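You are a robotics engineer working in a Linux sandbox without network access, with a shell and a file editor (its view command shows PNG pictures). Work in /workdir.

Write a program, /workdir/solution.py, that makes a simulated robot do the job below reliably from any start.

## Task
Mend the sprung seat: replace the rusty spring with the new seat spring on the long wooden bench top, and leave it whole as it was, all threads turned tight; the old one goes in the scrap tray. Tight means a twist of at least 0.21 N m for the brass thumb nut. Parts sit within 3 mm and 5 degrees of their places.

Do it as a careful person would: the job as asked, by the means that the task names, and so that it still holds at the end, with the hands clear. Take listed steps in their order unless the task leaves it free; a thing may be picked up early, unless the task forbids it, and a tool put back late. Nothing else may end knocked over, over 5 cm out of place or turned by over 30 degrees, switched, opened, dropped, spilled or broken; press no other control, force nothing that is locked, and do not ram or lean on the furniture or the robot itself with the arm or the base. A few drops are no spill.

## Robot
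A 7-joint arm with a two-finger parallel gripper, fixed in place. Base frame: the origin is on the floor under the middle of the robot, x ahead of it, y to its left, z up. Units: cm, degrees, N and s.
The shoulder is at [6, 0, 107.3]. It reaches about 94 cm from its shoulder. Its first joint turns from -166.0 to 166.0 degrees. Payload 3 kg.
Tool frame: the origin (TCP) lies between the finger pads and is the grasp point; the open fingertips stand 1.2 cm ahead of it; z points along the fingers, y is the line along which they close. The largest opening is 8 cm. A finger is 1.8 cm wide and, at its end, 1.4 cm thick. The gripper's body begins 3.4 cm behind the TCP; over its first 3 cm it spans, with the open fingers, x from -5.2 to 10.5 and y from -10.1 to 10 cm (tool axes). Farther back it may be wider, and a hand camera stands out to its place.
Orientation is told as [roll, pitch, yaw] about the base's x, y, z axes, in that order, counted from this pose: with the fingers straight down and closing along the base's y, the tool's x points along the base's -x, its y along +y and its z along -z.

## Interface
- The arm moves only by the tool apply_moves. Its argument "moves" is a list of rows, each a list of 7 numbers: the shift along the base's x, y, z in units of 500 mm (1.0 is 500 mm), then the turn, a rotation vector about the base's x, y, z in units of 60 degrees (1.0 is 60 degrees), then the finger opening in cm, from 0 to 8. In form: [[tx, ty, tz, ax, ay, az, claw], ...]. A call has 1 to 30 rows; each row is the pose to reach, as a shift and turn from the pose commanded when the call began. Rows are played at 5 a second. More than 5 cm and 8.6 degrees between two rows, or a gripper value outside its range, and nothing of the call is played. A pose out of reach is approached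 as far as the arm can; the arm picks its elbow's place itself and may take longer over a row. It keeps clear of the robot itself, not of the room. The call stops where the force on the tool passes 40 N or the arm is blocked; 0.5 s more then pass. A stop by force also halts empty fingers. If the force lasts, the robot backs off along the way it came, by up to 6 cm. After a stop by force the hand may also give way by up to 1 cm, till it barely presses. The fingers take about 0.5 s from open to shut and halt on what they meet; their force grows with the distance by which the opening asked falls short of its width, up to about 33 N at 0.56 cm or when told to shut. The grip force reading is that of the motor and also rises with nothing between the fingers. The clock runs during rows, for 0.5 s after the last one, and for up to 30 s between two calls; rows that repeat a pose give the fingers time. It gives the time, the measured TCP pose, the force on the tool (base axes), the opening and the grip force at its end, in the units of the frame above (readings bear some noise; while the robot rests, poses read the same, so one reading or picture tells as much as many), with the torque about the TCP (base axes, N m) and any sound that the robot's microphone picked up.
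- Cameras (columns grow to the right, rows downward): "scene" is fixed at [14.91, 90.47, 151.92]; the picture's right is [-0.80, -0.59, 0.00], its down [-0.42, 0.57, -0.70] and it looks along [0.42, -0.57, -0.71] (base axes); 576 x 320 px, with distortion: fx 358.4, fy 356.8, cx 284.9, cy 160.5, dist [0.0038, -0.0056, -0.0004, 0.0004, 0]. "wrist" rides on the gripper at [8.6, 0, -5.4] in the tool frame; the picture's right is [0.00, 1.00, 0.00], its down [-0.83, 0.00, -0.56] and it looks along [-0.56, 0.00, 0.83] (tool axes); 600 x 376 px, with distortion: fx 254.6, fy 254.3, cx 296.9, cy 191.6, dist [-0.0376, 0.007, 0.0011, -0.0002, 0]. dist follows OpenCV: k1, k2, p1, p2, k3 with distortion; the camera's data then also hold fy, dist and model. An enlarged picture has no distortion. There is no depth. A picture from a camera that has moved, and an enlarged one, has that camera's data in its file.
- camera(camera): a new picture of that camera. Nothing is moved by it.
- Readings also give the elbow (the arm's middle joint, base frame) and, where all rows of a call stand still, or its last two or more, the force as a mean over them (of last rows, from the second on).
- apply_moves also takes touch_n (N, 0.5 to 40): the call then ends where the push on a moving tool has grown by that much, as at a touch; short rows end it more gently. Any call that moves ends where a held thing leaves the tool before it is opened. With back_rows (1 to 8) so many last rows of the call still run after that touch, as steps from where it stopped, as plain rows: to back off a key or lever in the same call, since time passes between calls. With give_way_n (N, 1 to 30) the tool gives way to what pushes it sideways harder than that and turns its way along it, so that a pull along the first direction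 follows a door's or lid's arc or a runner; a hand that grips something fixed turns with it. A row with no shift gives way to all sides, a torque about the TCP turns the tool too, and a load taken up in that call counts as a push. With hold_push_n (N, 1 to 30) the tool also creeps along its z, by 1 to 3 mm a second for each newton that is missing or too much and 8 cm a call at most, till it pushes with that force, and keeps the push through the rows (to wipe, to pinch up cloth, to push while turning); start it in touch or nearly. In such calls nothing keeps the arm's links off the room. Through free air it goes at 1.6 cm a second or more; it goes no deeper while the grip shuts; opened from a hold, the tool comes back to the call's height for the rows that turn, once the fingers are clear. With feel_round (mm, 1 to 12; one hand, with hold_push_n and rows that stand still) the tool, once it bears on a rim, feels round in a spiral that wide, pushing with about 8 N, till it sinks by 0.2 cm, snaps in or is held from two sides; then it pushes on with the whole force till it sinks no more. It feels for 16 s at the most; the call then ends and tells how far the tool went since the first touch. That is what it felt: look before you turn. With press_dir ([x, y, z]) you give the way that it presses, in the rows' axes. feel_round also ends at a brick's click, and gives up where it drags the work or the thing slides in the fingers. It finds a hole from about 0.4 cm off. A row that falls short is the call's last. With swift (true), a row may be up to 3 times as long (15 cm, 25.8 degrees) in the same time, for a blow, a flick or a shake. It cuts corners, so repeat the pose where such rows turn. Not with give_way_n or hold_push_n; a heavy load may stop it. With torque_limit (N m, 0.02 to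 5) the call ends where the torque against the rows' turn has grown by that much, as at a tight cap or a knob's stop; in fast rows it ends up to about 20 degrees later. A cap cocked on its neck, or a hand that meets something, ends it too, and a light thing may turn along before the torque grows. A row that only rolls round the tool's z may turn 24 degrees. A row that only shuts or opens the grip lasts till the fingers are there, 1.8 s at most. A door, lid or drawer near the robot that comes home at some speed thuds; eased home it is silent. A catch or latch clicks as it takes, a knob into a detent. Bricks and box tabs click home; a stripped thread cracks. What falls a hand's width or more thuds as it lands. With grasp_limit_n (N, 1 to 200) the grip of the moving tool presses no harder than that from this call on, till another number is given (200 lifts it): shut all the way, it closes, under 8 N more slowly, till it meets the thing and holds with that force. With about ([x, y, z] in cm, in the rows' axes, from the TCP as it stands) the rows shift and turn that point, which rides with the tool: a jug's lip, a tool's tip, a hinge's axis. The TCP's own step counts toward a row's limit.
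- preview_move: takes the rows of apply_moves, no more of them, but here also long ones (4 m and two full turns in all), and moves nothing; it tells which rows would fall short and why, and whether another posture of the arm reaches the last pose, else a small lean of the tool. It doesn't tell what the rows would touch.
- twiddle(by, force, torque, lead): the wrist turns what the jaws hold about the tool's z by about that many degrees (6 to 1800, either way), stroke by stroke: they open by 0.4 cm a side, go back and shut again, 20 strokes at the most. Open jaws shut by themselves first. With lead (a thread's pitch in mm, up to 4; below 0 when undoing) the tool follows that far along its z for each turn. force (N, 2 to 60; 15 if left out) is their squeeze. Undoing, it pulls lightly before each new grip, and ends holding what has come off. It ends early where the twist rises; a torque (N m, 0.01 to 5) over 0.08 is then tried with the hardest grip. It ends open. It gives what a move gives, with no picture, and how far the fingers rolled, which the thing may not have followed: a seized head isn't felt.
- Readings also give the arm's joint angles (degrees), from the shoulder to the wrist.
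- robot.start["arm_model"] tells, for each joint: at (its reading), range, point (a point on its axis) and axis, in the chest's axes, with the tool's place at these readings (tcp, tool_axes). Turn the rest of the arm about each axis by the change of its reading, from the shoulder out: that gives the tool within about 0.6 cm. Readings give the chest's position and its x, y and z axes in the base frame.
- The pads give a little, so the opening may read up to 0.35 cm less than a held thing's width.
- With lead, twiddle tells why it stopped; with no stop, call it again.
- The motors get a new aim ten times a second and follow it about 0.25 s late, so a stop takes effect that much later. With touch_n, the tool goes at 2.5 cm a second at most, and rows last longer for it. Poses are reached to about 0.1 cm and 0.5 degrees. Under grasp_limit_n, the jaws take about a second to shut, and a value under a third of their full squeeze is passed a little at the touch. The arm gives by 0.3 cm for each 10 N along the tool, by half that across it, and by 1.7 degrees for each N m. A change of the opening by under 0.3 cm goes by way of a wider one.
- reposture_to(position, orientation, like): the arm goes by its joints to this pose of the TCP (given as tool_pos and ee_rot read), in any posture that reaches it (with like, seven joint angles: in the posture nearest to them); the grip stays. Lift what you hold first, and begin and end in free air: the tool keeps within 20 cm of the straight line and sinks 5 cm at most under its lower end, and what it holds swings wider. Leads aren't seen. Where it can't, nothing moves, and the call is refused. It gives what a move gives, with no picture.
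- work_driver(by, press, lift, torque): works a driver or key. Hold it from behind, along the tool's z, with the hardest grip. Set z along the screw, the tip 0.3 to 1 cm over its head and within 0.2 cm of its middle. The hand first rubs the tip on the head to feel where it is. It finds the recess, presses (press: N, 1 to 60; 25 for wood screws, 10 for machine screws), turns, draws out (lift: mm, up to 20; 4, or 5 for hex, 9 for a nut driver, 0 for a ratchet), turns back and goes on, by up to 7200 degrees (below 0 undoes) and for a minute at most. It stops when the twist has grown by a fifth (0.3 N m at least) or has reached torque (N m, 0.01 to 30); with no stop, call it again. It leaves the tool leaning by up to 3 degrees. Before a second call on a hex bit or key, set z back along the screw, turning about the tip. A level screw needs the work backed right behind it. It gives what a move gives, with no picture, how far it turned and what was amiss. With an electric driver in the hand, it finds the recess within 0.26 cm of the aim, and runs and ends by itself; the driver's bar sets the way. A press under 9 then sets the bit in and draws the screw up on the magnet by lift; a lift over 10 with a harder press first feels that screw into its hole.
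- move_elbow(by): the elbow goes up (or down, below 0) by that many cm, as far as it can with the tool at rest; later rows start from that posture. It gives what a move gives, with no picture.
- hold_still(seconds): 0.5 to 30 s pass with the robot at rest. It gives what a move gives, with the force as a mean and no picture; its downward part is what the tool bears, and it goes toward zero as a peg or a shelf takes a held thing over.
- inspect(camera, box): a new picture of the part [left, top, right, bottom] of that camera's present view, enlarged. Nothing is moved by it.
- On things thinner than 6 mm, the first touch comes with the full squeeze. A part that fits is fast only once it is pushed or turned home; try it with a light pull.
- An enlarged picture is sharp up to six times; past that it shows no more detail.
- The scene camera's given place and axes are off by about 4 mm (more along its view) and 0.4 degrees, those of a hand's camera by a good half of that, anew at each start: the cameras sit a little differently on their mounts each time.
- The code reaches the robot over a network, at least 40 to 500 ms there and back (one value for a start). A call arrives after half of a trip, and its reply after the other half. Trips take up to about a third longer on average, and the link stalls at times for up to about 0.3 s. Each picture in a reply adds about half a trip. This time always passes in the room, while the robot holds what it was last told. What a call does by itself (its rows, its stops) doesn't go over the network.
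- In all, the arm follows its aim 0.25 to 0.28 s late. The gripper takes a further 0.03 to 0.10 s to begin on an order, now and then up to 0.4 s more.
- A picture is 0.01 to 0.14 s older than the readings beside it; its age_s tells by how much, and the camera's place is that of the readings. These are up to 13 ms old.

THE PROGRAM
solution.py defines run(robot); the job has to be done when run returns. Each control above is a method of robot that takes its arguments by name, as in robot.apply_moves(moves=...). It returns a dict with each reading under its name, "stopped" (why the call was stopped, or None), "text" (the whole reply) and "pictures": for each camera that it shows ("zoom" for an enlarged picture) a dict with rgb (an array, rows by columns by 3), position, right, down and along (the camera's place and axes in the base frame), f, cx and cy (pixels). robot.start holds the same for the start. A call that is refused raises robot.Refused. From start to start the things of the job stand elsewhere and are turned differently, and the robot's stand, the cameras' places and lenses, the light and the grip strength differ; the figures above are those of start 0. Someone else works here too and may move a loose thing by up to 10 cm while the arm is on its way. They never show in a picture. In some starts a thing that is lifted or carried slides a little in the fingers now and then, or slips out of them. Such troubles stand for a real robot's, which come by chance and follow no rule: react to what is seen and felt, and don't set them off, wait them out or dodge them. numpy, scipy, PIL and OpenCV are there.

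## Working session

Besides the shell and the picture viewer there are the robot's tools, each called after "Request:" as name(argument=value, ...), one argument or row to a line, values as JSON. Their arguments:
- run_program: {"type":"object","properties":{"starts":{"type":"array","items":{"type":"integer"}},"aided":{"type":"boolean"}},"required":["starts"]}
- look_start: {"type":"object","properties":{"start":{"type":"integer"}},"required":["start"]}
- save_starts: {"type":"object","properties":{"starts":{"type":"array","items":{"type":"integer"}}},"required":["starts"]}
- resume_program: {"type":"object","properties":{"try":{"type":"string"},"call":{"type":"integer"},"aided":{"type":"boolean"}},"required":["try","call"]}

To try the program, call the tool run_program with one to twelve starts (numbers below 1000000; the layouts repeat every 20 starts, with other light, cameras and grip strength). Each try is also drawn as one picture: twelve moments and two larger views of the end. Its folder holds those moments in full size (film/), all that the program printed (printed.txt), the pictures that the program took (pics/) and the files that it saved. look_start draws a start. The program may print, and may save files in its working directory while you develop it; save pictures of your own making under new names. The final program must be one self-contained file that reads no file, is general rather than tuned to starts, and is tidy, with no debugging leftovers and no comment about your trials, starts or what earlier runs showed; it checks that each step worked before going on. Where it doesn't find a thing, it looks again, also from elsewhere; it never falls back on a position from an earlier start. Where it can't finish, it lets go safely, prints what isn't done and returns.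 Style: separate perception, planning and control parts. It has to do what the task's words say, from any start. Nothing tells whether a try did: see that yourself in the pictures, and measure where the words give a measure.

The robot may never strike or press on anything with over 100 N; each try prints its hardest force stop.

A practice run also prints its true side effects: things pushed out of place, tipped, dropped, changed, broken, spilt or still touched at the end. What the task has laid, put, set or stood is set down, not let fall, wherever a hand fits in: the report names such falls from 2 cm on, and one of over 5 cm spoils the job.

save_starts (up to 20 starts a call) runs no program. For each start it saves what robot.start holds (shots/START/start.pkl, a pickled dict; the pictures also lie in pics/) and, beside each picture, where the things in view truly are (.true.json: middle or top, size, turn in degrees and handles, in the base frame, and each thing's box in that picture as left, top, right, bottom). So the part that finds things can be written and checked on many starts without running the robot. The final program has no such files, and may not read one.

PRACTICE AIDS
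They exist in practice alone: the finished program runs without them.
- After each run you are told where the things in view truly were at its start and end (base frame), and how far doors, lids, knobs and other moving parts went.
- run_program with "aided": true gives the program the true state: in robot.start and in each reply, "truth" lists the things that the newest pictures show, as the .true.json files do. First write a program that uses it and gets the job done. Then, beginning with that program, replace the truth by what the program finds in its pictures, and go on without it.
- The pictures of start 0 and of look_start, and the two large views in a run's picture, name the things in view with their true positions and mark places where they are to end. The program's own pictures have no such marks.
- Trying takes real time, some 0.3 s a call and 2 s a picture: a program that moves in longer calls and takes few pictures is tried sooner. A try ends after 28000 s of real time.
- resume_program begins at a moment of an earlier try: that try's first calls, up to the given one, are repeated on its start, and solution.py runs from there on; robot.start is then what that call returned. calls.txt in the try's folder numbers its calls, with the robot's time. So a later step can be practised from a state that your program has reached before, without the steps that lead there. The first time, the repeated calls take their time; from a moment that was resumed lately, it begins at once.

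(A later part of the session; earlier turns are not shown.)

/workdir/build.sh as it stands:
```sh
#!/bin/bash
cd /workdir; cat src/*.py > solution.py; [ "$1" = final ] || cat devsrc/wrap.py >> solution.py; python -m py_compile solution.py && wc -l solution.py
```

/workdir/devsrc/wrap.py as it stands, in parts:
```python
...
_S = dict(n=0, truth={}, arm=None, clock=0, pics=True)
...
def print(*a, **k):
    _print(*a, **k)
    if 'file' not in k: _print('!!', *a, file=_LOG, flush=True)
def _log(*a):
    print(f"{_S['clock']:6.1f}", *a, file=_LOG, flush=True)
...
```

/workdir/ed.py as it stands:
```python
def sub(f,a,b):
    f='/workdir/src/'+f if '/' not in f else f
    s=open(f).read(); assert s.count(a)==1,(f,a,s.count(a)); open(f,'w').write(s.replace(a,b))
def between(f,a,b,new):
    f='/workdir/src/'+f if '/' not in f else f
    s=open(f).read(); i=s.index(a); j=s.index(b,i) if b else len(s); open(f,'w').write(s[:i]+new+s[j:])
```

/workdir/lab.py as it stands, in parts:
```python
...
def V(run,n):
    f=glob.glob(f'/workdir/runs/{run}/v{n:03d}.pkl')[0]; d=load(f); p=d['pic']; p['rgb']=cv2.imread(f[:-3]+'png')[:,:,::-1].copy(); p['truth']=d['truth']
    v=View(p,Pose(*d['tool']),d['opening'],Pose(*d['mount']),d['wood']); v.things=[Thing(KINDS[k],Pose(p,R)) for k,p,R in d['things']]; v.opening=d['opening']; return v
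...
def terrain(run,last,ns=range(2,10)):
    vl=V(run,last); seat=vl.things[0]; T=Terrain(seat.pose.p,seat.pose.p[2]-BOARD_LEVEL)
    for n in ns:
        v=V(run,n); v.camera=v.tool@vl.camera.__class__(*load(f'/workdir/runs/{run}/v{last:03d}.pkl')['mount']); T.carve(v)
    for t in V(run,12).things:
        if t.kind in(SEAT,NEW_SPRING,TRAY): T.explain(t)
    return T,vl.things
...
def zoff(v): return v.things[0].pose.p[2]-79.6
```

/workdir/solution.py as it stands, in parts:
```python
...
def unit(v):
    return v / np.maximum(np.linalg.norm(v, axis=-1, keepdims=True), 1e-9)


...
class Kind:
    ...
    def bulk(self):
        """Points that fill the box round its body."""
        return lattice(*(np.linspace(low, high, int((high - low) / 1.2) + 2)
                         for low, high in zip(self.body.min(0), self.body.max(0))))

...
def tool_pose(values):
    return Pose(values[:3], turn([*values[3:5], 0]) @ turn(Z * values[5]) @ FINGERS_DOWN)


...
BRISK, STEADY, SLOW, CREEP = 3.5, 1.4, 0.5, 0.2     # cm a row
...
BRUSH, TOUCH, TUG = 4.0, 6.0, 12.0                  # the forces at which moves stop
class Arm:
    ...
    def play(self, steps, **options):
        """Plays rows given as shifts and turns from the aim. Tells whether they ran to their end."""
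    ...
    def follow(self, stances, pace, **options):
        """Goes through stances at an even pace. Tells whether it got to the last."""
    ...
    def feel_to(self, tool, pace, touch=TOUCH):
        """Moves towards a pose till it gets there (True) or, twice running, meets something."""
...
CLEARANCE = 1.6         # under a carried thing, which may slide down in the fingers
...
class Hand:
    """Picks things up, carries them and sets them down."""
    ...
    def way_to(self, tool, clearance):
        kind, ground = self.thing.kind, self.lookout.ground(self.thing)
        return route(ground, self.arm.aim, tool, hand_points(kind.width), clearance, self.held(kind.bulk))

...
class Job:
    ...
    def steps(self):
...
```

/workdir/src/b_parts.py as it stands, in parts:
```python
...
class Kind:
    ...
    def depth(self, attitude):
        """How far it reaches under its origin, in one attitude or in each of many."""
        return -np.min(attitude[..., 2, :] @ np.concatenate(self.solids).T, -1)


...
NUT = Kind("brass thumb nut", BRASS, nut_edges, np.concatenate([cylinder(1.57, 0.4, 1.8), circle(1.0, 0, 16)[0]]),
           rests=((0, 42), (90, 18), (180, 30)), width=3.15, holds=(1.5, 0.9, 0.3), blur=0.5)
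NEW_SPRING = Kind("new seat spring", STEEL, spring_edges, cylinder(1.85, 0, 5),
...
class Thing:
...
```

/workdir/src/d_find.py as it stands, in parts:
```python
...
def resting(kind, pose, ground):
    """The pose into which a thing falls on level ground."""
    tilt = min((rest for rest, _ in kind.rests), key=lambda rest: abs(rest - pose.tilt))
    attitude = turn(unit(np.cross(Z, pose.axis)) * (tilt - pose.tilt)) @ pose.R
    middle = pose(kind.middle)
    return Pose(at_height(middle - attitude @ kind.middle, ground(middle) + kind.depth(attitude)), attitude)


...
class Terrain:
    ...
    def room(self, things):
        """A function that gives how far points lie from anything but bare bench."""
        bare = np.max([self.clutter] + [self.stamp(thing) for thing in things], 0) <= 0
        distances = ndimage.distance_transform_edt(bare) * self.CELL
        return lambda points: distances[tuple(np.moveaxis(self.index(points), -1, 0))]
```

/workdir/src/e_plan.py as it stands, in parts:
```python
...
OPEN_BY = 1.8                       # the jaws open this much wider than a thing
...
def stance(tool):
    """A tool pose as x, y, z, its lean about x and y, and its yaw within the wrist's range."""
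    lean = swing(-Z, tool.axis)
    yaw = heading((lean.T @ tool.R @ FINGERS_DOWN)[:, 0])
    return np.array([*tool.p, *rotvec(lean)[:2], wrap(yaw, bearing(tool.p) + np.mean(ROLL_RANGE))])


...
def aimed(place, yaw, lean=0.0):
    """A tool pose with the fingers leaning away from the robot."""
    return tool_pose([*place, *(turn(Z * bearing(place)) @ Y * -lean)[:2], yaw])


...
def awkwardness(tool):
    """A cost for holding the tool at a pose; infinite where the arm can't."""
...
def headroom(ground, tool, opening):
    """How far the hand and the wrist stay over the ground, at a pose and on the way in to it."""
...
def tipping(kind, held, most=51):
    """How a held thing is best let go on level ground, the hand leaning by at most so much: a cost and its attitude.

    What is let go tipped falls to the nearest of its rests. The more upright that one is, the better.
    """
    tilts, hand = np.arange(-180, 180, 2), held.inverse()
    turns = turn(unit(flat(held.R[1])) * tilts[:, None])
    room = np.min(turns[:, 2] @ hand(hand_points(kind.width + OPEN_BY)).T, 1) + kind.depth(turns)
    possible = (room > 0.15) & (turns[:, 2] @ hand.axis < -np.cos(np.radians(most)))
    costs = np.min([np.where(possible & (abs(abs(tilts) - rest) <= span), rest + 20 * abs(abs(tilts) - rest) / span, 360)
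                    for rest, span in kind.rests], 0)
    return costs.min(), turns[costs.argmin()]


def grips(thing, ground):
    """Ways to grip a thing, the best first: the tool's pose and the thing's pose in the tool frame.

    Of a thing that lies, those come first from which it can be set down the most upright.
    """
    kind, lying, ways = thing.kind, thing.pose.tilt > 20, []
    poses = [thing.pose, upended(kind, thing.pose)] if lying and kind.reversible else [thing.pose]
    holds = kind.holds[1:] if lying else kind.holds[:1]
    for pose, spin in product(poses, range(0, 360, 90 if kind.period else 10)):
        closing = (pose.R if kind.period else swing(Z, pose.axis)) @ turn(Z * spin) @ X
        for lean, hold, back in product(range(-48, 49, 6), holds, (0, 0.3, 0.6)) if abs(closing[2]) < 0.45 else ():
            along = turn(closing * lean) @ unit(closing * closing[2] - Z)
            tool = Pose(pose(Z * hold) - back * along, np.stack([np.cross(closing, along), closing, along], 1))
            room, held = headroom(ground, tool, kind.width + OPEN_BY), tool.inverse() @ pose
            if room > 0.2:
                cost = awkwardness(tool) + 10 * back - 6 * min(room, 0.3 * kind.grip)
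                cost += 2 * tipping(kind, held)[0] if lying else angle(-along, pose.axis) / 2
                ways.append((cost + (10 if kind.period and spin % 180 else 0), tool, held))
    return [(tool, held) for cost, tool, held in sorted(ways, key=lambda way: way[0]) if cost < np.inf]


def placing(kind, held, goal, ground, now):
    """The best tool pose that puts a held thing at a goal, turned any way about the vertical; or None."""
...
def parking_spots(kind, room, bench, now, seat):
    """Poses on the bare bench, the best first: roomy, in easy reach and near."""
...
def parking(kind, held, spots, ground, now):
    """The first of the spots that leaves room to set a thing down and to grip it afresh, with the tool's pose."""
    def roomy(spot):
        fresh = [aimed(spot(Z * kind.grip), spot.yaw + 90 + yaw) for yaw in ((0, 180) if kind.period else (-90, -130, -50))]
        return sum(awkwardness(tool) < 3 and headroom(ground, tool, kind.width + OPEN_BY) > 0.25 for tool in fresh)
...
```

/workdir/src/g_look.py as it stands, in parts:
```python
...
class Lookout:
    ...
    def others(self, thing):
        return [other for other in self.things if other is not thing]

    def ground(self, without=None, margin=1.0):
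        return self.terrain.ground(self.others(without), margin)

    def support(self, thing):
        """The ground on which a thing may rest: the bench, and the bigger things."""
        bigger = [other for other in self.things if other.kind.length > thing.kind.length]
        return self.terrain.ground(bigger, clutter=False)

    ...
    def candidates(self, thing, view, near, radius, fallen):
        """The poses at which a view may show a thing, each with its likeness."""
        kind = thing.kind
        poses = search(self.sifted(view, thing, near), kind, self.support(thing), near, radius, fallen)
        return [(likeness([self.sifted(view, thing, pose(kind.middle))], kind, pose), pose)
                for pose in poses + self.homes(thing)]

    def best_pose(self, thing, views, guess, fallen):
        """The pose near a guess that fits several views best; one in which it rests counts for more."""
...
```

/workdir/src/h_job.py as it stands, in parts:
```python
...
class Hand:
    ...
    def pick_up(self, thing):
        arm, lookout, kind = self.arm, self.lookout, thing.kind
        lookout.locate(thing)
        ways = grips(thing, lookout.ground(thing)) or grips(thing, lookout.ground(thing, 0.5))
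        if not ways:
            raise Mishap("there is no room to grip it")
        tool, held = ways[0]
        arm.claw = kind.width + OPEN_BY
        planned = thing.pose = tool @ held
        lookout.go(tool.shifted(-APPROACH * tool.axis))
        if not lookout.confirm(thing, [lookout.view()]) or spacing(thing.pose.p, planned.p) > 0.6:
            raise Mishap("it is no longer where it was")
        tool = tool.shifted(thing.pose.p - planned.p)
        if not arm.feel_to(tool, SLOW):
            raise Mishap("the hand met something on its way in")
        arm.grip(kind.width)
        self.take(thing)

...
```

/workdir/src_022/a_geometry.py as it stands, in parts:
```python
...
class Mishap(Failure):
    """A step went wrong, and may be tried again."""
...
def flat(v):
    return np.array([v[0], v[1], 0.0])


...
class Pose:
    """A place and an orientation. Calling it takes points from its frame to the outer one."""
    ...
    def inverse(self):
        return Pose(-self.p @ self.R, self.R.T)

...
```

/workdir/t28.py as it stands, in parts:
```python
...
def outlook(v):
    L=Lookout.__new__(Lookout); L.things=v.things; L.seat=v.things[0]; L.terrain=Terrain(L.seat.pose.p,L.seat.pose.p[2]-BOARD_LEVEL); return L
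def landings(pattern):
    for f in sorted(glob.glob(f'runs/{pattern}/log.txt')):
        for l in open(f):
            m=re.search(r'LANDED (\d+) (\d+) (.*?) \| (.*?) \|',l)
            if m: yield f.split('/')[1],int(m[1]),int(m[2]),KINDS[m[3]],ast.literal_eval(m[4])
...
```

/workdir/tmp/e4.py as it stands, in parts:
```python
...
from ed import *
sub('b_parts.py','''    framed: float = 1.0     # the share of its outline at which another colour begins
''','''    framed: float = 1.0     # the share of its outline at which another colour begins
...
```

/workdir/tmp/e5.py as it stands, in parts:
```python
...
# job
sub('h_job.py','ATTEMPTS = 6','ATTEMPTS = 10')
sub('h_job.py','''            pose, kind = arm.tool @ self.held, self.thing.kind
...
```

View /workdir/tmp/a.png

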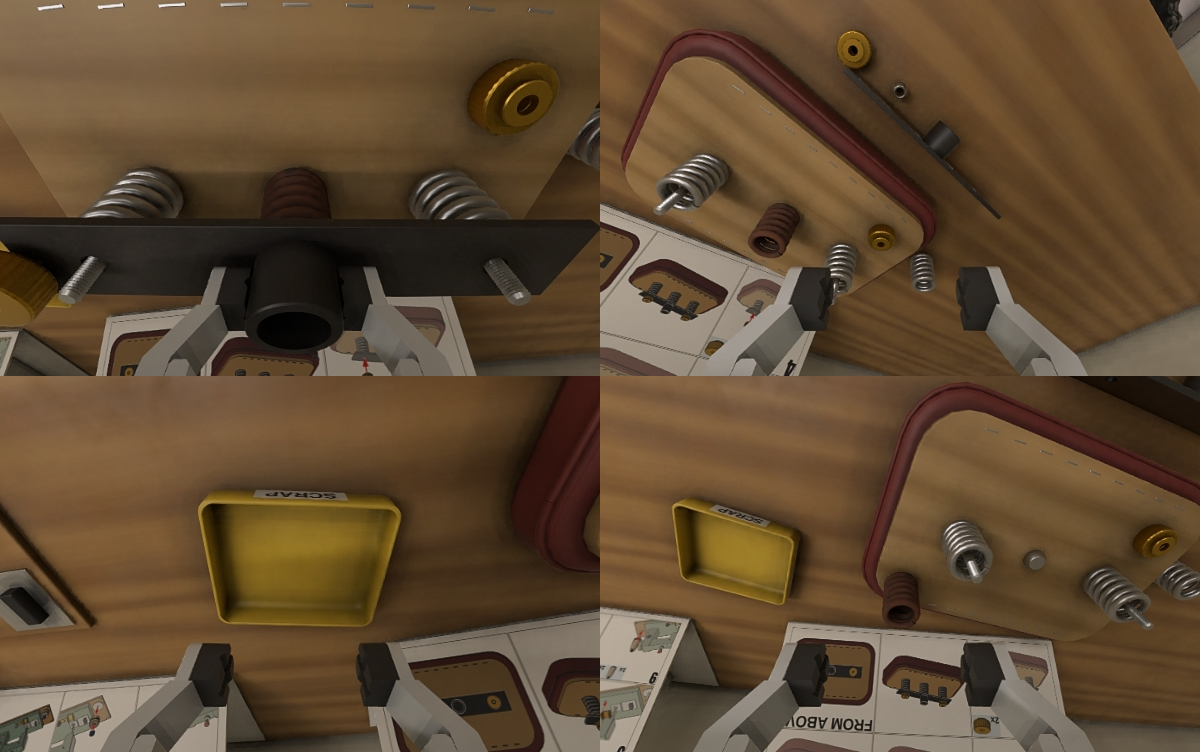

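```bash
cd /workdir; cat > tmp/e6.py <<'E'
import sys; sys.path.insert(0,'/workdir')
from ed import *
between('e_plan.py','    def roomy(spot):','','''    def roomy(spot):
        fresh = [aimed(spot(Z * kind.grip), spot.yaw + 90 + yaw) for yaw in ((0,) if kind.period else (0, -40, 40))]
        return all(awkwardness(tool) < 3 and headroom(ground, tool, kind.width + OPEN_BY) > 0.25 for tool in fresh)
    spots = sorted(spots, key=roomy, reverse=True)
    for most in (51, 36, 18):
        cost, attitude = tipping(kind, held, most)
        for spot in spots[:30] + spots[30::10] if cost < 360 else ():
            goal = spot @ Pose(Z * kind.depth(attitude) - flat(attitude @ kind.middle), attitude)
            tool = placing(kind, held, goal, ground, now)
            if tool is not None:
                return goal, tool
    raise Mishap("there is no room to set it down")


''')
E
python tmp/e6.py; cat > t35.py <<'E'
# plan the whole righting of fallen things, offline
from t28 import *
rng=np.random.default_rng(0)
for run,a,b,k,t in landings('023_*'):
    if t['tilt']<3 or (int(run[-2:])%2)!=int(sys.argv[1]): continue
    far=V(run,a); vs=[V(run,n) for n in range(a+1,a+4)]; L=outlook(far); c=np.array(t['centre'])+Z*zoff(far)
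    L.terrain,_=terrain(run,12)
    mine=[x for x in far.things if x.kind is k]; me=mine[0 if k is not NUT or a<21 else 1]
    g=max(L.candidates(me,far,c,4,True),key=lambda e:e[0])[1]
    me.pose=L.best_pose(me,vs,g,True); out=f"{run[-2:]} {k.name[:7]} {me.pose.tilt:.0f} @{L.seat.pose.inverse()(me.middle).round()}"
    for cycle in range(4):
        t0=time.time(); ways=grips(me,L.ground(me)); loose=not ways; ways=ways or grips(me,L.ground(me,.5)); d1=time.time()-t0
        if not ways: out+=' NO GRIP'; break
        tool,held=ways[0]; t0=time.time()
        spots=parking_spots(k,L.terrain.room(L.others(me)),L.terrain.bench,tool,L.seat.pose)
        try: goal,t2=parking(k,held,spots,L.ground(me),tool)
        except Mishap: out+=' NO PARK'; break
        out+=f" |{'!' if loose else ''} pick {180-tool.tilt:.0f}{'d' if tool.R[2,0]<0 else 'u'} y{stance(tool)[5]:.0f} a{awkwardness(tool):.0f} put {180-t2.tilt:.0f}{'d' if t2.R[2,0]<0 else 'u'} y{stance(t2)[5]:.0f} a{awkwardness(t2):.0f} ->{goal.tilt:.0f} ({d1:.0f}+{time.time()-t0:.0f}s)"
        me.pose=resting(k,goal,L.support(me))
        if me.pose.tilt<5: break
    print(out,flush=True)
E
python t35.py 0 > tmp/o0 & python t35.py 1 > tmp/o1; wait; cat tmp/o0 tmp/o1
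```

```text
80 brass t 180 @[-8. -6.  1.] | pick 42d y0 a16 put 48u y117 a30 ->90 (1+0s) | pick 19u y76 a14 put 30d y40 a11 ->42 (0+0s)
80 brass t 180 @[ 8. -6.  1.] | pick 42d y10 a15 put 48u y122 a28 ->90 (1+0s) | pick 2u y92 a3 put 0u y-0 a0 ->90 (0+0s) | pick 6u y90 a6 put 6u y-0 a4 ->90 (0+0s) | pick 6u y90 a6 put 6u y-0 a4 ->90 (0+0s)
80 rusty s 90 @[ 2. -4.  2.] | pick 4u y66 a3 put 0d y-2 a0 ->90 (1+0s) | pick 30d y68 a12 put 50u y-30 a28 ->10 (1+0s)
80 new sea 90 @[-3. -1.  2.] | pick 15d y57 a7 put 6d y5 a2 ->90 (1+0s) | pick 42u y-33 a23 put 42d y80 a17 ->6 (1+0s)
82 brass t 180 @[-9. -7.  1.] | pick 42d y10 a14 put 48u y105 a29 ->90 (1+0s) | pick 13d y-35 a6 put 50u y100 a31 ->28 (0+0s)
82 brass t 180 @[ 9. -6.  1.] | pick 42d y0 a14 put 48u y170 a20 ->90 (1+0s) | pick 18d y100 a13 put 48u y170 a20 ->24 (0+0s)
82 mountin 101 @[  5. -16.  -3.] | pick 18d y-4 a6 put 49u y22 a33 ->34 (0+0s)
82 new sea 15 @[-2.  2.  3.] | pick 15u y-30 a11 put 0d y-2 a0 ->0 (1+0s)
84 brass t 180 @[-10.  -6.   1.] | pick 42d y10 a15 put 48u y115 a30 ->90 (1+0s) | pick 19d y4 a7 put 48u y110 a30 ->24 (0+0s)
86 brass t 180 @[-8. -7.  1.] | pick 42d y10 a14 put 48u y93 a30 ->90 (1+0s) | pick 18u y53 a13 put 30d y80 a14 ->42 (0+0s)
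86 brass t 180 @[10.  7.  1.] | pick 6d y160 a7 put 6d y-4 a2 ->180 (1+0s) | pick 30d y-30 a11 put 50u y-77 a31 ->100 (1+0s) | pick 19d y-116 a14 put 48u y-70 a30 ->24 (0+0s)
86 mountin 101 @[ -3. -14.  -3.] NO GRIP
88 brass t 180 @[-8. -5.  1.] | pick 42d y-10 a16 put 48u y107 a31 ->90 (1+0s) | pick 42u y118 a27 put 28d y100 a13 ->20 (0+0s)
88 brass t 180 @[10. -7.  1.] | pick 42d y10 a14 put 48u y101 a31 ->90 (1+0s) | pick 1d y91 a3 put 0d y-0 a0 ->90 (0+0s) | pick 0u y90 a2 put 0d y-0 a0 ->90 (0+0s) | pick 0u y90 a2 put 0d y-0 a0 ->90 (0+0s)
88 mountin 101 @[  1. -15.  -3.] |! pick 6d y-9 a3 put 49u y-8 a29 ->46 (0+0s)
92 brass t 180 @[-7. -7.  1.] | pick 42d y30 a15 put 48u y93 a32 ->90 (1+1s) | pick 3u y3 a1 put 50u y90 a34 ->40 (0+0s)
92 brass t 180 @[ 8. -7.  1.] | pick 42d y10 a14 put 48u y100 a29 ->90 (1+0s) | pick 6d y20 a2 put 50u y100 a30 ->34 (0+0s)
92 mountin 38 @[  2. -10.   1.] | pick 0d y8 a0 put 38u y7 a25 ->0 (0+0s)
92 rusty s 90 @[ 2. -3.  2.] | pick 12u y68 a9 put 12u y209 a9 ->90 (0+0s) | pick 1d y9 a1 put 0u y0 a0 ->90 (0+0s) | pick 0u y10 a0 put 0u y0 a0 ->90 (0+0s) | pick 0u y10 a0 put 0u y0 a0 ->90 (0+0s)
81 brass t 180 @[ 9. -7.  1.] | pick 42d y0 a14 put 48u y65 a26 ->90 (1+0s) | pick 19d y24 a8 put 48u y70 a25 ->24 (0+0s)
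81 mountin 36 @[  5. -10.   1.] | pick 0u y4 a0 put 36u y4 a24 ->0 (0+0s)
83 brass t 180 @[-9. -7.  1.] | pick 42d y20 a15 put 48u y107 a30 ->90 (1+0s) | pick 18d y68 a8 put 48u y110 a30 ->24 (0+0s)
83 brass t 180 @[11.  7.  1.] | pick 24d y130 a17 put 50u y138 a21 ->106 (1+0s) | pick 18d y-52 a8 put 48u y120 a21 ->24 (0+0s)
85 brass t 180 @[-8. -7.  1.] | pick 42d y10 a14 put 48u y118 a28 ->90 (1+0s) | pick 18d y68 a8 put 48u y120 a28 ->24 (0+0s)
85 mountin 5 @[ 1. -8.  1.] | pick 5d y-11 a2 put 1u y-12 a1 ->0 (0+0s)
87 brass t 180 @[-10.  -7.   1.] | pick 42d y20 a15 put 48u y124 a28 ->90 (1+0s) | pick 19d y65 a8 put 48u y120 a28 ->24 (0+0s)
87 brass t 180 @[10.  7.  1.] | pick 24d y130 a17 put 50u y-59 a32 ->106 (1+0s) | pick 18d y121 a14 put 48u y-60 a31 ->24 (0+0s)
87 mountin 5 @[ 1. -8.  1.] | pick 4u y-6 a2 put 3u y-6 a2 ->0 (0+0s)
87 new sea 90 @[-26. -17.  -4.] | pick 48u y168 a24 put 40d y48 a14 ->2 (1+0s)
89 brass t 180 @[-10.  -6.   1.] | pick 42d y0 a14 put 48u y114 a28 ->90 (1+0s) | pick 13d y13 a4 put 50u y210 a21 ->28 (0+0s)
89 brass t 180 @[10. -6.  1.] | pick 42d y0 a14 put 48u y-123 a26 ->90 (1+0s) | pick 42u y-2 a28 put 28d y-50 a11 ->20 (0+0s)
89 mountin 101 @[  3. -15.  -3.] | pick 18d y7 a6 put 49u y3 a32 ->34 (0+0s)
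91 brass t 180 @[-28.  -1.  -5.] | pick 30d y10 a11 put 50u y190 a22 ->100 (1+0s) | pick 18d y60 a8 put 48u y190 a21 ->24 (0+0s)
91 brass t 180 @[10. -6.  1.] | pick 42d y0 a14 put 48u y-118 a27 ->90 (1+0s) | pick 18d y42 a9 put 48u y-120 a26 ->24 (0+0s)
91 mountin 101 @[  2. -16.  -3.] | pick 12d y9 a4 put 49u y11 a31 ->40 (0+0s)
```

```bash
cd /workdir; cat > tmp/e7.py <<'E'
import sys; sys.path.insert(0,'/workdir')
from ed import *
sub('b_parts.py','rests=((0, 42), (90, 18)','rests=((0, 50), (90, 18)')
between('e_plan.py','    possible = (room > 0.15)','def grips','''    lean = np.degrees(np.arccos(np.clip(-turns[:, 2] @ hand.axis, -1, 1)))
    costs = np.full(len(tilts), np.inf)
    for rest, span in kind.rests:
        off = abs(abs(tilts) - rest) / span
        fits = (off <= 1) & (room > 0.15) & (lean < most)
        costs[fits] = (rest + 20 * off ** 2 + np.maximum(lean - 25, 0) ** 2 / 60)[fits]
    return costs.min(), turns[costs.argmin()]


''')
between('e_plan.py','    spots = sorted(spots, key=roomy','','''
    def hopeful(tool, spot, cost):
        rested = resting(kind, tool @ held, lambda _: spot.p[2])
        return rested.tilt < 10 or any(tipping(kind, then)[0] < cost - 40 for _, then in grips(Thing(kind, rested), ground)[:1])
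    spots = sorted(spots, key=roomy, reverse=True)
    for most in (51, 36, 18):
        cost, attitude = tipping(kind, held, most)
        for spot in spots[:20] + spots[20::15] if cost < np.inf else ():
            goal = spot @ Pose(Z * kind.depth(attitude) - flat(attitude @ kind.middle), attitude)
            tool = placing(kind, held, goal, ground, now)
            if tool is not None and hopeful(tool, spot, cost):
                return goal, tool
    raise Mishap("there is no room to set it down")


''')
sub('h_job.py','''        ways = grips(thing, lookout.ground(thing)) or grips(thing, lookout.ground(thing, 0.5))
        if not ways:
            raise Mishap("there is no room to grip it")
''','''        for margin in (1.0, 0.5, 0.0):
            ways = grips(thing, lookout.ground(thing, margin))
            if ways:
                break
        else:
            raise Mishap("there is no room to grip it")
''')
E
python tmp/e7.py; sed -i 's/resting(k,goal,L.support(me))/resting(k,t2@held,L.support(me))/; s/ways or grips(me,L.ground(me,.5))/ways or grips(me,L.ground(me,.5)) or grips(me,L.ground(me,0))/' t35.py
python t35.py 0 > tmp/o0 & python t35.py 1 > tmp/o1; wait; cat tmp/o0 tmp/o1
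```

```text
80 brass t 180 @[-8. -6.  1.] | pick 48d y0 a18 put 38u y157 a21 ->94 (1+1s) | pick 30u y-22 a17 put 30d y20 a11 ->30 (0+0s)
80 brass t 180 @[ 8. -6.  1.] | pick 48d y10 a17 put 38u y132 a22 ->94 (1+1s) | pick 6d y131 a6 put 44u y120 a26 ->40 (0+0s)
80 rusty s 90 @[ 2. -4.  2.] | pick 4u y66 a3 put 0d y-2 a0 ->90 (1+1s) | pick 42u y-1 a26 put 36d y73 a14 ->12 (1+0s)
80 new sea 90 @[-3. -1.  2.] | pick 15d y57 a7 put 6d y5 a2 ->90 (1+1s) | pick 25d y4 a9 put 50u y-20 a29 ->16 (1+0s)
82 brass t 180 @[-9. -7.  1.] | pick 48d y0 a17 put 38u y-35 a22 ->94 (1+1s) | pick 19d y-34 a10 put 40u y-40 a23 ->32 (0+0s)
82 brass t 180 @[ 9. -6.  1.] | pick 48d y0 a16 put 38u y120 a17 ->94 (1+1s) | pick 36u y-60 a24 put 28d y-10 a10 ->26 (0+0s)
82 mountin 101 @[  5. -16.  -3.] | pick 18d y-4 a6 put 39u y-3 a26 ->44 (0+0s)
82 new sea 15 @[-2.  2.  3.] | pick 15u y-30 a11 put 0d y-2 a0 ->0 (1+0s)
84 brass t 180 @[-10.  -6.   1.] | pick 48d y10 a17 put 38u y125 a23 ->94 (1+1s) | pick 8d y126 a6 put 40u y120 a25 ->44 (0+0s)
86 brass t 180 @[-8. -7.  1.] | pick 48d y10 a16 put 38u y103 a23 ->94 (1+1s) | pick 19d y104 a10 put 40u y100 a25 ->32 (0+0s)
86 brass t 180 @[10.  7.  1.] | pick 6d y160 a7 put 6d y-4 a2 ->180 (1+2s) | pick 30d y-30 a11 put 50u y-77 a31 ->100 (1+1s) | pick 30u y102 a14 put 30d y-30 a11 ->30 (0+0s)
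86 mountin 101 @[ -3. -14.  -3.] NO GRIP
88 brass t 180 @[-8. -5.  1.] | pick 48d y-10 a19 put 38u y117 a24 ->94 (1+1s) | pick 12d y117 a8 put 36u y120 a23 ->42 (0+0s)
88 brass t 180 @[10. -7.  1.] | pick 48d y10 a16 put 38u y111 a24 ->94 (1+1s) | pick 15d y112 a8 put 12d y90 a7 ->90 (0+25s) | pick 12d y90 a7 put 36u y-50 a18 ->42 (0+0s)
88 mountin 101 @[  1. -15.  -3.] |! pick 24d y-9 a10 put 39u y-8 a23 ->38 (0+0s)
92 brass t 180 @[-7. -7.  1.] | pick 48d y30 a17 put 38u y-27 a21 ->94 (1+1s) | pick 9d y-27 a6 put 44u y-10 a26 ->40 (0+0s)
92 brass t 180 @[ 8. -7.  1.] | pick 48d y10 a16 put 38u y-0 a24 ->94 (1+1s) | pick 6d y-0 a2 put 42u y-10 a26 ->42 (0+0s)
92 mountin 38 @[  2. -10.   1.] | pick 0d y8 a0 put 28u y7 a18 ->10 (0+0s)
92 rusty s 90 @[ 2. -3.  2.] | pick 12u y68 a9 put 12u y-1 a8 ->90 (0+11s) | pick 36u y-1 a23 put 38d y96 a18 ->16 (1+0s)
81 brass t 180 @[ 9. -7.  1.] | pick 48d y-10 a16 put 38u y115 a17 ->94 (1+1s) | pick 30d y116 a21 put 36u y100 a17 ->24 (0+0s)
81 mountin 36 @[  5. -10.   1.] | pick 0u y4 a0 put 28u y4 a19 ->8 (0+0s)
83 brass t 180 @[-9. -7.  1.] | pick 48d y-10 a18 put 38u y-33 a21 ->94 (1+1s) | pick 24d y-32 a12 put 38u y-30 a22 ->28 (0+0s)
83 brass t 180 @[11.  7.  1.] | pick 42u y10 a28 put 32d y-22 a11 ->106 (1+1s) | pick 18u y-22 a13 put 28d y-30 a10 ->44 (0+0s)
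85 brass t 180 @[-8. -7.  1.] | pick 48d y10 a16 put 38u y138 a21 ->94 (1+1s) | pick 30u y-41 a17 put 30d y-10 a12 ->30 (0+0s)
85 mountin 5 @[ 1. -8.  1.] | pick 5d y-11 a2 put 1u y-12 a1 ->0 (0+0s)
87 brass t 180 @[-10.  -7.   1.] | pick 48d y20 a17 put 38u y134 a22 ->94 (1+1s) | pick 30u y-44 a16 put 30d y50 a11 ->30 (0+0s)
87 brass t 180 @[10.  7.  1.] | pick 24d y130 a17 put 50u y-59 a32 ->106 (1+1s) | pick 36u y121 a16 put 28d y60 a14 ->26 (0+0s)
87 mountin 5 @[ 1. -8.  1.] | pick 4u y-6 a2 put 3u y-6 a2 ->0 (0+0s)
87 new sea 90 @[-26. -17.  -4.] | pick 48u y168 a24 put 38d y38 a14 ->4 (1+0s)
89 brass t 180 @[-10.  -6.   1.] | pick 48d y-20 a18 put 38u y-46 a21 ->94 (1+1s) | pick 24d y-47 a12 put 38u y-40 a22 ->28 (0+0s)
89 brass t 180 @[10. -6.  1.] | pick 48d y0 a16 put 38u y117 a17 ->94 (1+1s) | pick 42u y-62 a28 put 28d y-50 a11 ->20 (0+0s)
89 mountin 101 @[  3. -15.  -3.] | pick 18d y7 a6 put 39u y3 a26 ->44 (0+0s)
91 brass t 180 @[-28.  -1.  -5.] | pick 48u y190 a21 put 32d y20 a11 ->100 (1+1s) | pick 24u y20 a16 put 30d y20 a11 ->36 (0+0s)
91 brass t 180 @[10. -6.  1.] | pick 48d y0 a16 put 38u y82 a19 ->94 (1+1s) | pick 30d y82 a19 put 36u y90 a17 ->24 (0+0s)
91 mountin 101 @[  2. -16.  -3.] | pick 12d y9 a4 put 41u y11 a27 ->48 (0+0s)
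```

```bash
cd /workdir; cat > devsrc/scen2.py <<'E'


# ---- practice scenario: the whole job, with parts let go in mid-carry ----
_real_carry = Hand.carry
def _carry(self, tool):
    step = _S['step']
    if step not in _S['drops']:
        return _real_carry(self, tool)
    _S['drops'].remove(step)
    arm, kind = self.arm, self.thing.kind
    arm.feel_to(tool_pose(self.way_to(tool, CLEARANCE)[0]), SLOW, TUG)
    path = self.way_to(tool, CLEARANCE)
    g = self.lookout.terrain.ground(self.lookout.others(self.thing), 0.0)
    foot = kind.bulk[kind.bulk[:, 2] == 0]
    rough = np.array([np.ptp(g((tool_pose(v) @ self.held)(foot))) > 0.6 for v in path])
    rough[:2] = False
    i = _S['rng'].choice(np.flatnonzero(rough)) if rough.any() and _S['rng'].random() < .8 else _S['rng'].integers(2, 40)
    _log('DROP', kind.name, 'rough share', rough.mean().round(2), 'at', i)
    arm.follow(path[:i], STEADY, touch_n=BRUSH)
    way = unit(path[i][:3] - path[i - 1][:3])
    arm.gripped = None; arm.claw = kind.width + 0.4
    arm.play([np.append(way * 0.4 * k, [0, 0, 0]) for k in (1, 2, 3)])
    raise Mishap('(practice) let go')
Hand.carry = _carry
_whole = _run
def _scenario(robot):
    _S['rng'] = np.random.default_rng(int(robot.start['pictures']['wrist']['rgb'].astype(np.int64).sum()))
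    names = [name for name, _ in Job(robot).steps()][1:9]
    _S['drops'] = list(_S['rng'].choice(names, 3, replace=False))
    _whole(robot)
_run = _scenario
E
cat >> devsrc/wrap.py <<'E'
_old_parking = parking
def parking(kind, held, spots, ground, now):
    r = _old_parking(kind, held, spots, ground, now)
    _log('park', r[0].p.round(), 'tilt', round(r[0].tilt), 'stance', stance(r[1])[3:].round()); return r
E
./build.sh && cat devsrc/scen2.py >> solution.py
```

```text
1679 solution.py
```

Request:
run_program(
  starts=[100,101,102,103,104,105],
  aided=true,
)

```text
start 100: the program ran to its end; ended at 1179 s after 623 calls; force stops 0; side effects: zm spring was pushed out of place; picture: runs/024_start100/film.png
truly, at the start (base frame, cm): sprung seat middle [67.6, 40.2, 80.4], turned -96.0 degrees; seat spring middle [68.4, 48.6, 82.1], turned -96.0 degrees; seat spring middle [48.7, 66.4, 76.5], turned 142.0 degrees; seat spring middle [66.7, 31.7, 82.1], turned -96.0 degrees; mounting bar middle [67.6, 40.2, 86.2], turned -96.0 degrees; brass thumb nut middle [68.4, 48.6, 86.0], turned -96.0 degrees; brass thumb nut middle [66.7, 31.7, 86.0], turned -96.0 degrees; rusty spring middle [67.6, 40.2, 82.1], turned -96.0 degrees; scrap tray top [57.7, 11.7, 74.4], turned -57.0 degrees; tension spring middle [44.7, 46.5, 74.9], turned -103.0 degrees
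truly, at the end (base frame, cm): sprung seat middle [67.5, 40.1, 80.4], turned -96.0 degrees; seat spring middle [68.4, 48.6, 82.1], turned -96.0 degrees; seat spring middle [67.5, 40.2, 82.1], turned 157.0 degrees; seat spring middle [66.6, 31.7, 82.1], turned -96.0 degrees; mounting bar middle [67.6, 40.2, 86.2], turned 84.0 degrees; brass thumb nut middle [68.4, 48.6, 86.0], turned -138.0 degrees; brass thumb nut middle [66.6, 31.7, 86.0], turned -59.0 degrees; rusty spring middle [57.7, 11.7, 76.9], turned -127.0 degrees; scrap tray top [57.7, 11.7, 74.4], turned -57.0 degrees; tension spring middle [44.1, 49.8, 74.9], turned 120.0 degrees; scrap tray middle [57.7, 11.7, 75.2], turned -57.0 degrees; leaflet middle [92.3, 39.1, 87.3], turned -90.0 degrees
take the second nut off: (practice) let go
take the second nut off: it is no longer where it was
take the second nut off: it doesn't stand upright
lift the bar off: (practice) let go
lift the bar off: it bears on something
screw the first nut on: (practice) let go
screw the first nut on: it can't be put on from this grip
screw the first nut on: it can't be put on from this grip
The seat is mended.

start 101: the program ran to its end; ended at 1613 s after 666 calls; force stops 0; side effects: none; picture: runs/024_start101/film.png
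truly, at the start (base frame, cm): sprung seat middle [60.4, 9.5, 80.4], turned -86.0 degrees; seat spring middle [59.8, 17.9, 82.1], turned -86.0 degrees; seat spring middle [72.8, 35.9, 76.5], turned 115.0 degrees; seat spring middle [61.0, 1.0, 82.1], turned -86.0 degrees; mounting bar middle [60.4, 9.5, 86.2], turned -86.0 degrees; brass thumb nut middle [59.8, 17.9, 86.0], turned -86.0 degrees; brass thumb nut middle [61.0, 1.0, 86.0], turned -86.0 degrees; rusty spring middle [60.4, 9.5, 82.1], turned -86.0 degrees; scrap tray top [64.7, -19.3, 74.4], turned -58.0 degrees; tension spring middle [44.7, 16.5, 74.9], turned -103.0 degrees
truly, at the end (base frame, cm): sprung seat middle [60.3, 9.5, 80.4], turned -86.0 degrees; seat spring middle [59.9, 17.9, 82.1], turned -86.0 degrees; seat spring middle [60.4, 9.4, 82.1], turned 119.0 degrees; seat spring middle [61.1, 1.0, 82.1], turned -86.0 degrees; mounting bar middle [60.4, 9.4, 86.2], turned -86.0 degrees; brass thumb nut middle [59.7, 17.9, 86.0], turned 4.0 degrees; brass thumb nut middle [60.9, 1.0, 86.0], turned 156.0 degrees; rusty spring middle [64.7, -19.3, 76.9], turned -70.0 degrees; scrap tray top [64.7, -19.3, 74.4], turned -58.0 degrees; tension spring middle [44.7, 16.5, 74.9], turned -103.0 degrees; scrap tray middle [64.7, -19.3, 75.2], turned -58.0 degrees; leaflet middle [88.8, 5.6, 87.3], turned -95.0 degrees
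take the first nut off: it slipped out of the fingers
take the second nut off: (practice) let go
take the second nut off: it doesn't stand upright
take the second nut off: there is no room to set it down
take the second nut off: there is no room to set it down
take the second nut off: it slipped out of the fingers
take the second nut off: there is no room to set it down
take the second nut off: there is no room to set it down
put the rusty spring in the scrap tray: (practice) let go
put the bar back: (practice) let go
put the bar back: it can't be put on from this grip
The seat is mended.

start 102: the program ran to its end; ended at 535 s after 270 calls; force stops 1, the hardest at 40 N; side effects: none; picture: runs/024_start102/film.png
truly, at the start (base frame, cm): sprung seat middle [63.2, 11.1, 80.4], turned -93.0 degrees; seat spring middle [63.6, 19.6, 82.1], turned -93.0 degrees; seat spring middle [64.3, 36.3, 76.5], turned 111.0 degrees; seat spring middle [62.8, 2.6, 82.1], turned -93.0 degrees; mounting bar middle [63.2, 11.1, 86.2], turned -93.0 degrees; brass thumb nut middle [63.6, 19.6, 86.0], turned -93.0 degrees; brass thumb nut middle [62.8, 2.6, 86.0], turned -93.0 degrees; rusty spring middle [63.2, 11.1, 82.1], turned -93.0 degrees; scrap tray top [69.7, -20.2, 74.4], turned -95.0 degrees; scrap tray middle [69.7, -20.2, 75.2], turned -95.0 degrees; large bobbin middle [57.7, -43.5, 76.1], turned -90.0 degrees; tension spring middle [44.7, 16.5, 74.9], turned -103.0 degrees; tension nut middle [63.5, -43.5, 75.6], turned -90.0 degrees
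truly, at the end (base frame, cm): sprung seat middle [63.1, 11.1, 80.4], turned -92.0 degrees; seat spring middle [63.3, 19.6, 82.1], turned -92.0 degrees; seat spring middle [64.3, 36.3, 76.5], turned 111.0 degrees; seat spring middle [62.8, 2.6, 82.1], turned -92.0 degrees; mounting bar middle [45.7, 4.6, 75.9], turned -92.0 degrees; brass thumb nut middle [41.1, 25.1, 74.9], turned -18.0 degrees; brass thumb nut middle [57.1, -16.9, 74.9], turned -8.0 degrees; rusty spring middle [63.0, 11.1, 82.1], turned -92.0 degrees; scrap tray top [69.7, -20.2, 74.4], turned -95.0 degrees; tension spring middle [44.7, 16.5, 74.9], turned -103.0 degrees; scrap tray middle [69.7, -20.2, 75.2], turned -95.0 degrees
take the first nut off: it slipped out of the fingers
lift the bar off: (practice) let go
lift the bar off: the arm didn't get where it was sent
lift the bar off: the arm didn't get where it was sent
lift the bar off: the arm didn't get where it was sent
lift the bar off: the arm didn't get where it was sent
lift the bar off: the arm didn't get where it was sent
lift the bar off: the arm didn't get where it was sent
lift the bar off: the arm didn't get where it was sent
lift the bar off: the arm didn't get where it was sent
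lift the bar off: the arm didn't get where it was sent
Stopped: it went wrong again and again. Not done: lift the bar off; put the rusty spring in the scrap tray; fit the new spring; put the bar back; screw the first nut on; screw the second nut on; tighten the first nut; tighten the second nut; check the work.

start 103: the program ran to its end; ended at 1070 s after 555 calls; force stops 0; side effects: none; picture: runs/024_start103/film.png
truly, at the start (base frame, cm): sprung seat middle [59.5, 15.5, 80.4], turned -93.0 degrees; seat spring middle [59.9, 24.0, 82.1], turned -93.0 degrees; seat spring middle [50.6, 39.5, 76.5], turned 180.0 degrees; seat spring middle [59.1, 7.1, 82.1], turned -93.0 degrees; mounting bar middle [59.5, 15.5, 86.2], turned -93.0 degrees; brass thumb nut middle [59.9, 24.0, 86.0], turned -93.0 degrees; brass thumb nut middle [59.1, 7.1, 86.0], turned -93.0 degrees; rusty spring middle [59.5, 15.5, 82.1], turned -93.0 degrees; scrap tray top [55.3, -11.8, 74.4], turned -122.0 degrees; tension spring middle [39.7, 21.5, 74.9], turned -103.0 degrees; scrap tray middle [55.3, -11.8, 75.2], turned -122.0 degrees
truly, at the end (base frame, cm): sprung seat middle [59.5, 15.5, 80.4], turned -93.0 degrees; seat spring middle [60.0, 24.0, 82.1], turned -93.0 degrees; seat spring middle [59.4, 15.6, 82.1], turned 72.0 degrees; seat spring middle [59.0, 7.1, 82.1], turned -93.0 degrees; mounting bar middle [59.5, 15.5, 86.2], turned -93.0 degrees; brass thumb nut middle [60.0, 24.0, 86.0], turned -42.0 degrees; brass thumb nut middle [59.0, 7.1, 86.0], turned -81.0 degrees; rusty spring middle [55.9, -9.9, 76.9], turned 117.0 degrees; scrap tray top [55.3, -11.8, 74.4], turned -122.0 degrees; tension spring middle [39.7, 21.5,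 74.9], turned -103.0 degrees; scrap tray middle [55.3, -11.8, 75.2], turned -122.0 degrees; leaflet middle [87.5, 19.7, 87.3], turned -92.0 degrees
take the second nut off: (practice) let go
take the second nut off: it doesn't stand upright
put the rusty spring in the scrap tray: (practice) let go
fit the new spring: (practice) let go
fit the new spring: it can't be put on from this grip
The seat is mended.

start 104: the program ran to its end; ended at 1066 s after 533 calls; force stops 0; side effects: none; picture: runs/024_start104/film.png
truly, at the start (base frame, cm): sprung seat middle [57.4, 23.8, 80.4], turned -98.0 degrees; seat spring middle [58.6, 32.2, 82.1], turned -98.0 degrees; seat spring middle [58.4, 45.6, 76.5], turned -7.0 degrees; seat spring middle [56.2, 15.4, 82.1], turned -98.0 degrees; mounting bar middle [57.4, 23.8, 86.2], turned -98.0 degrees; brass thumb nut middle [58.6, 32.2, 86.0], turned -98.0 degrees; brass thumb nut middle [56.2, 15.4, 86.0], turned -98.0 degrees; rusty spring middle [57.4, 23.8, 82.1], turned -98.0 degrees; scrap tray top [65.5, -8.8, 74.4], turned -101.0 degrees; tension spring middle [39.7, 26.5, 74.9], turned -103.0 degrees
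truly, at the end (base frame, cm): sprung seat middle [57.4, 23.8, 80.4], turned -98.0 degrees; seat spring middle [58.6, 32.2, 82.1], turned -98.0 degrees; seat spring middle [58.4, 45.6, 76.5], turned -7.0 degrees; seat spring middle [56.2, 15.3, 82.1], turned -98.0 degrees; mounting bar middle [33.4, 25.7, 75.6], turned -73.0 degrees; brass thumb nut middle [38.2, 33.6, 74.9], turned -27.0 degrees; brass thumb nut middle [53.5, -4.2, 74.9], turned -21.0 degrees; rusty spring middle [65.4, -8.8, 76.9], turned -121.0 degrees; scrap tray top [65.5, -8.8, 74.4], turned -101.0 degrees; tension spring middle [39.7, 26.5, 74.9], turned -103.0 degrees; leaflet middle [85.4, 17.8, 87.3], turned -86.0 degrees
take the first nut off: (practice) let go
take the first nut off: it doesn't stand upright
take the first nut off: it met something on the way
take the first nut off: it doesn't stand upright
take the first nut off: it met something on the way
take the first nut off: it doesn't stand upright
take the first nut off: it met something on the way
take the first nut off: it doesn't stand upright
fit the new spring: the arm didn't get where it was sent
fit the new spring: the arm didn't get where it was sent
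fit the new spring: the arm didn't get where it was sent
fit the new spring: the arm didn't get where it was sent
fit the new spring: the arm didn't get where it was sent
fit the new spring: the arm didn't get where it was sent
fit the new spring: the arm didn't get where it was sent
fit the new spring: the arm didn't get where it was sent
fit the new spring: the arm didn't get where it was sent
fit the new spring: the arm didn't get where it was sent
Stopped: it went wrong again and again. Not done: fit the new spring; put the bar back; screw the first nut on; screw the second nut on; tighten the first nut; tighten the second nut; check the work.

start 105: the program ran to its end; ended at 963 s after 552 calls; force stops 0; side effects: none; picture: runs/024_start105/film.png
truly, at the start (base frame, cm): sprung seat middle [60.6, 13.1, 80.4], turned -102.0 degrees; seat spring middle [62.4, 21.4, 82.1], turned -102.0 degrees; seat spring middle [65.8, 40.9, 76.5], turned 119.0 degrees; seat spring middle [58.8, 4.8, 82.1], turned -102.0 degrees; mounting bar middle [60.6, 13.1, 86.2], turned -102.0 degrees; brass thumb nut middle [62.4, 21.4, 86.0], turned -102.0 degrees; brass thumb nut middle [58.8, 4.8, 86.0], turned -102.0 degrees; rusty spring middle [60.6, 13.1, 82.1], turned -102.0 degrees; scrap tray top [65.0, -20.5, 74.4], turned -61.0 degrees; tension spring middle [39.7, 16.5, 74.9], turned -103.0 degrees; leaflet middle [87.4, 9.7, 87.3], turned -91.0 degrees; scrap tray middle [65.0, -20.5, 75.2], turned -61.0 degrees
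truly, at the end (base frame, cm): sprung seat middle [60.6, 13.1, 80.4], turned -102.0 degrees; seat spring middle [62.4, 21.4, 82.1], turned -102.0 degrees; seat spring middle [60.7, 13.2, 82.1], turned 87.0 degrees; seat spring middle [58.9, 4.8, 82.1], turned -102.0 degrees; mounting bar middle [60.5, 13.0, 86.2], turned -102.0 degrees; brass thumb nut middle [62.3, 21.4, 86.0], turned -44.0 degrees; brass thumb nut middle [58.9, 4.8, 86.0], turned -49.0 degrees; rusty spring middle [64.9, -20.3, 76.9], turned -108.0 degrees; scrap tray top [65.0, -20.6, 74.4], turned -61.0 degrees; tension spring middle [39.7, 16.5, 74.9], turned -103.0 degrees; leaflet middle [87.4, 9.7, 87.3], turned -91.0 degrees; scrap tray middle [65.0, -20.6, 75.2], turned -61.0 degrees
take the second nut off: (practice) let go
put the rusty spring in the scrap tray: (practice) let go
put the bar back: it slipped out of the fingers
The seat is mended.
```

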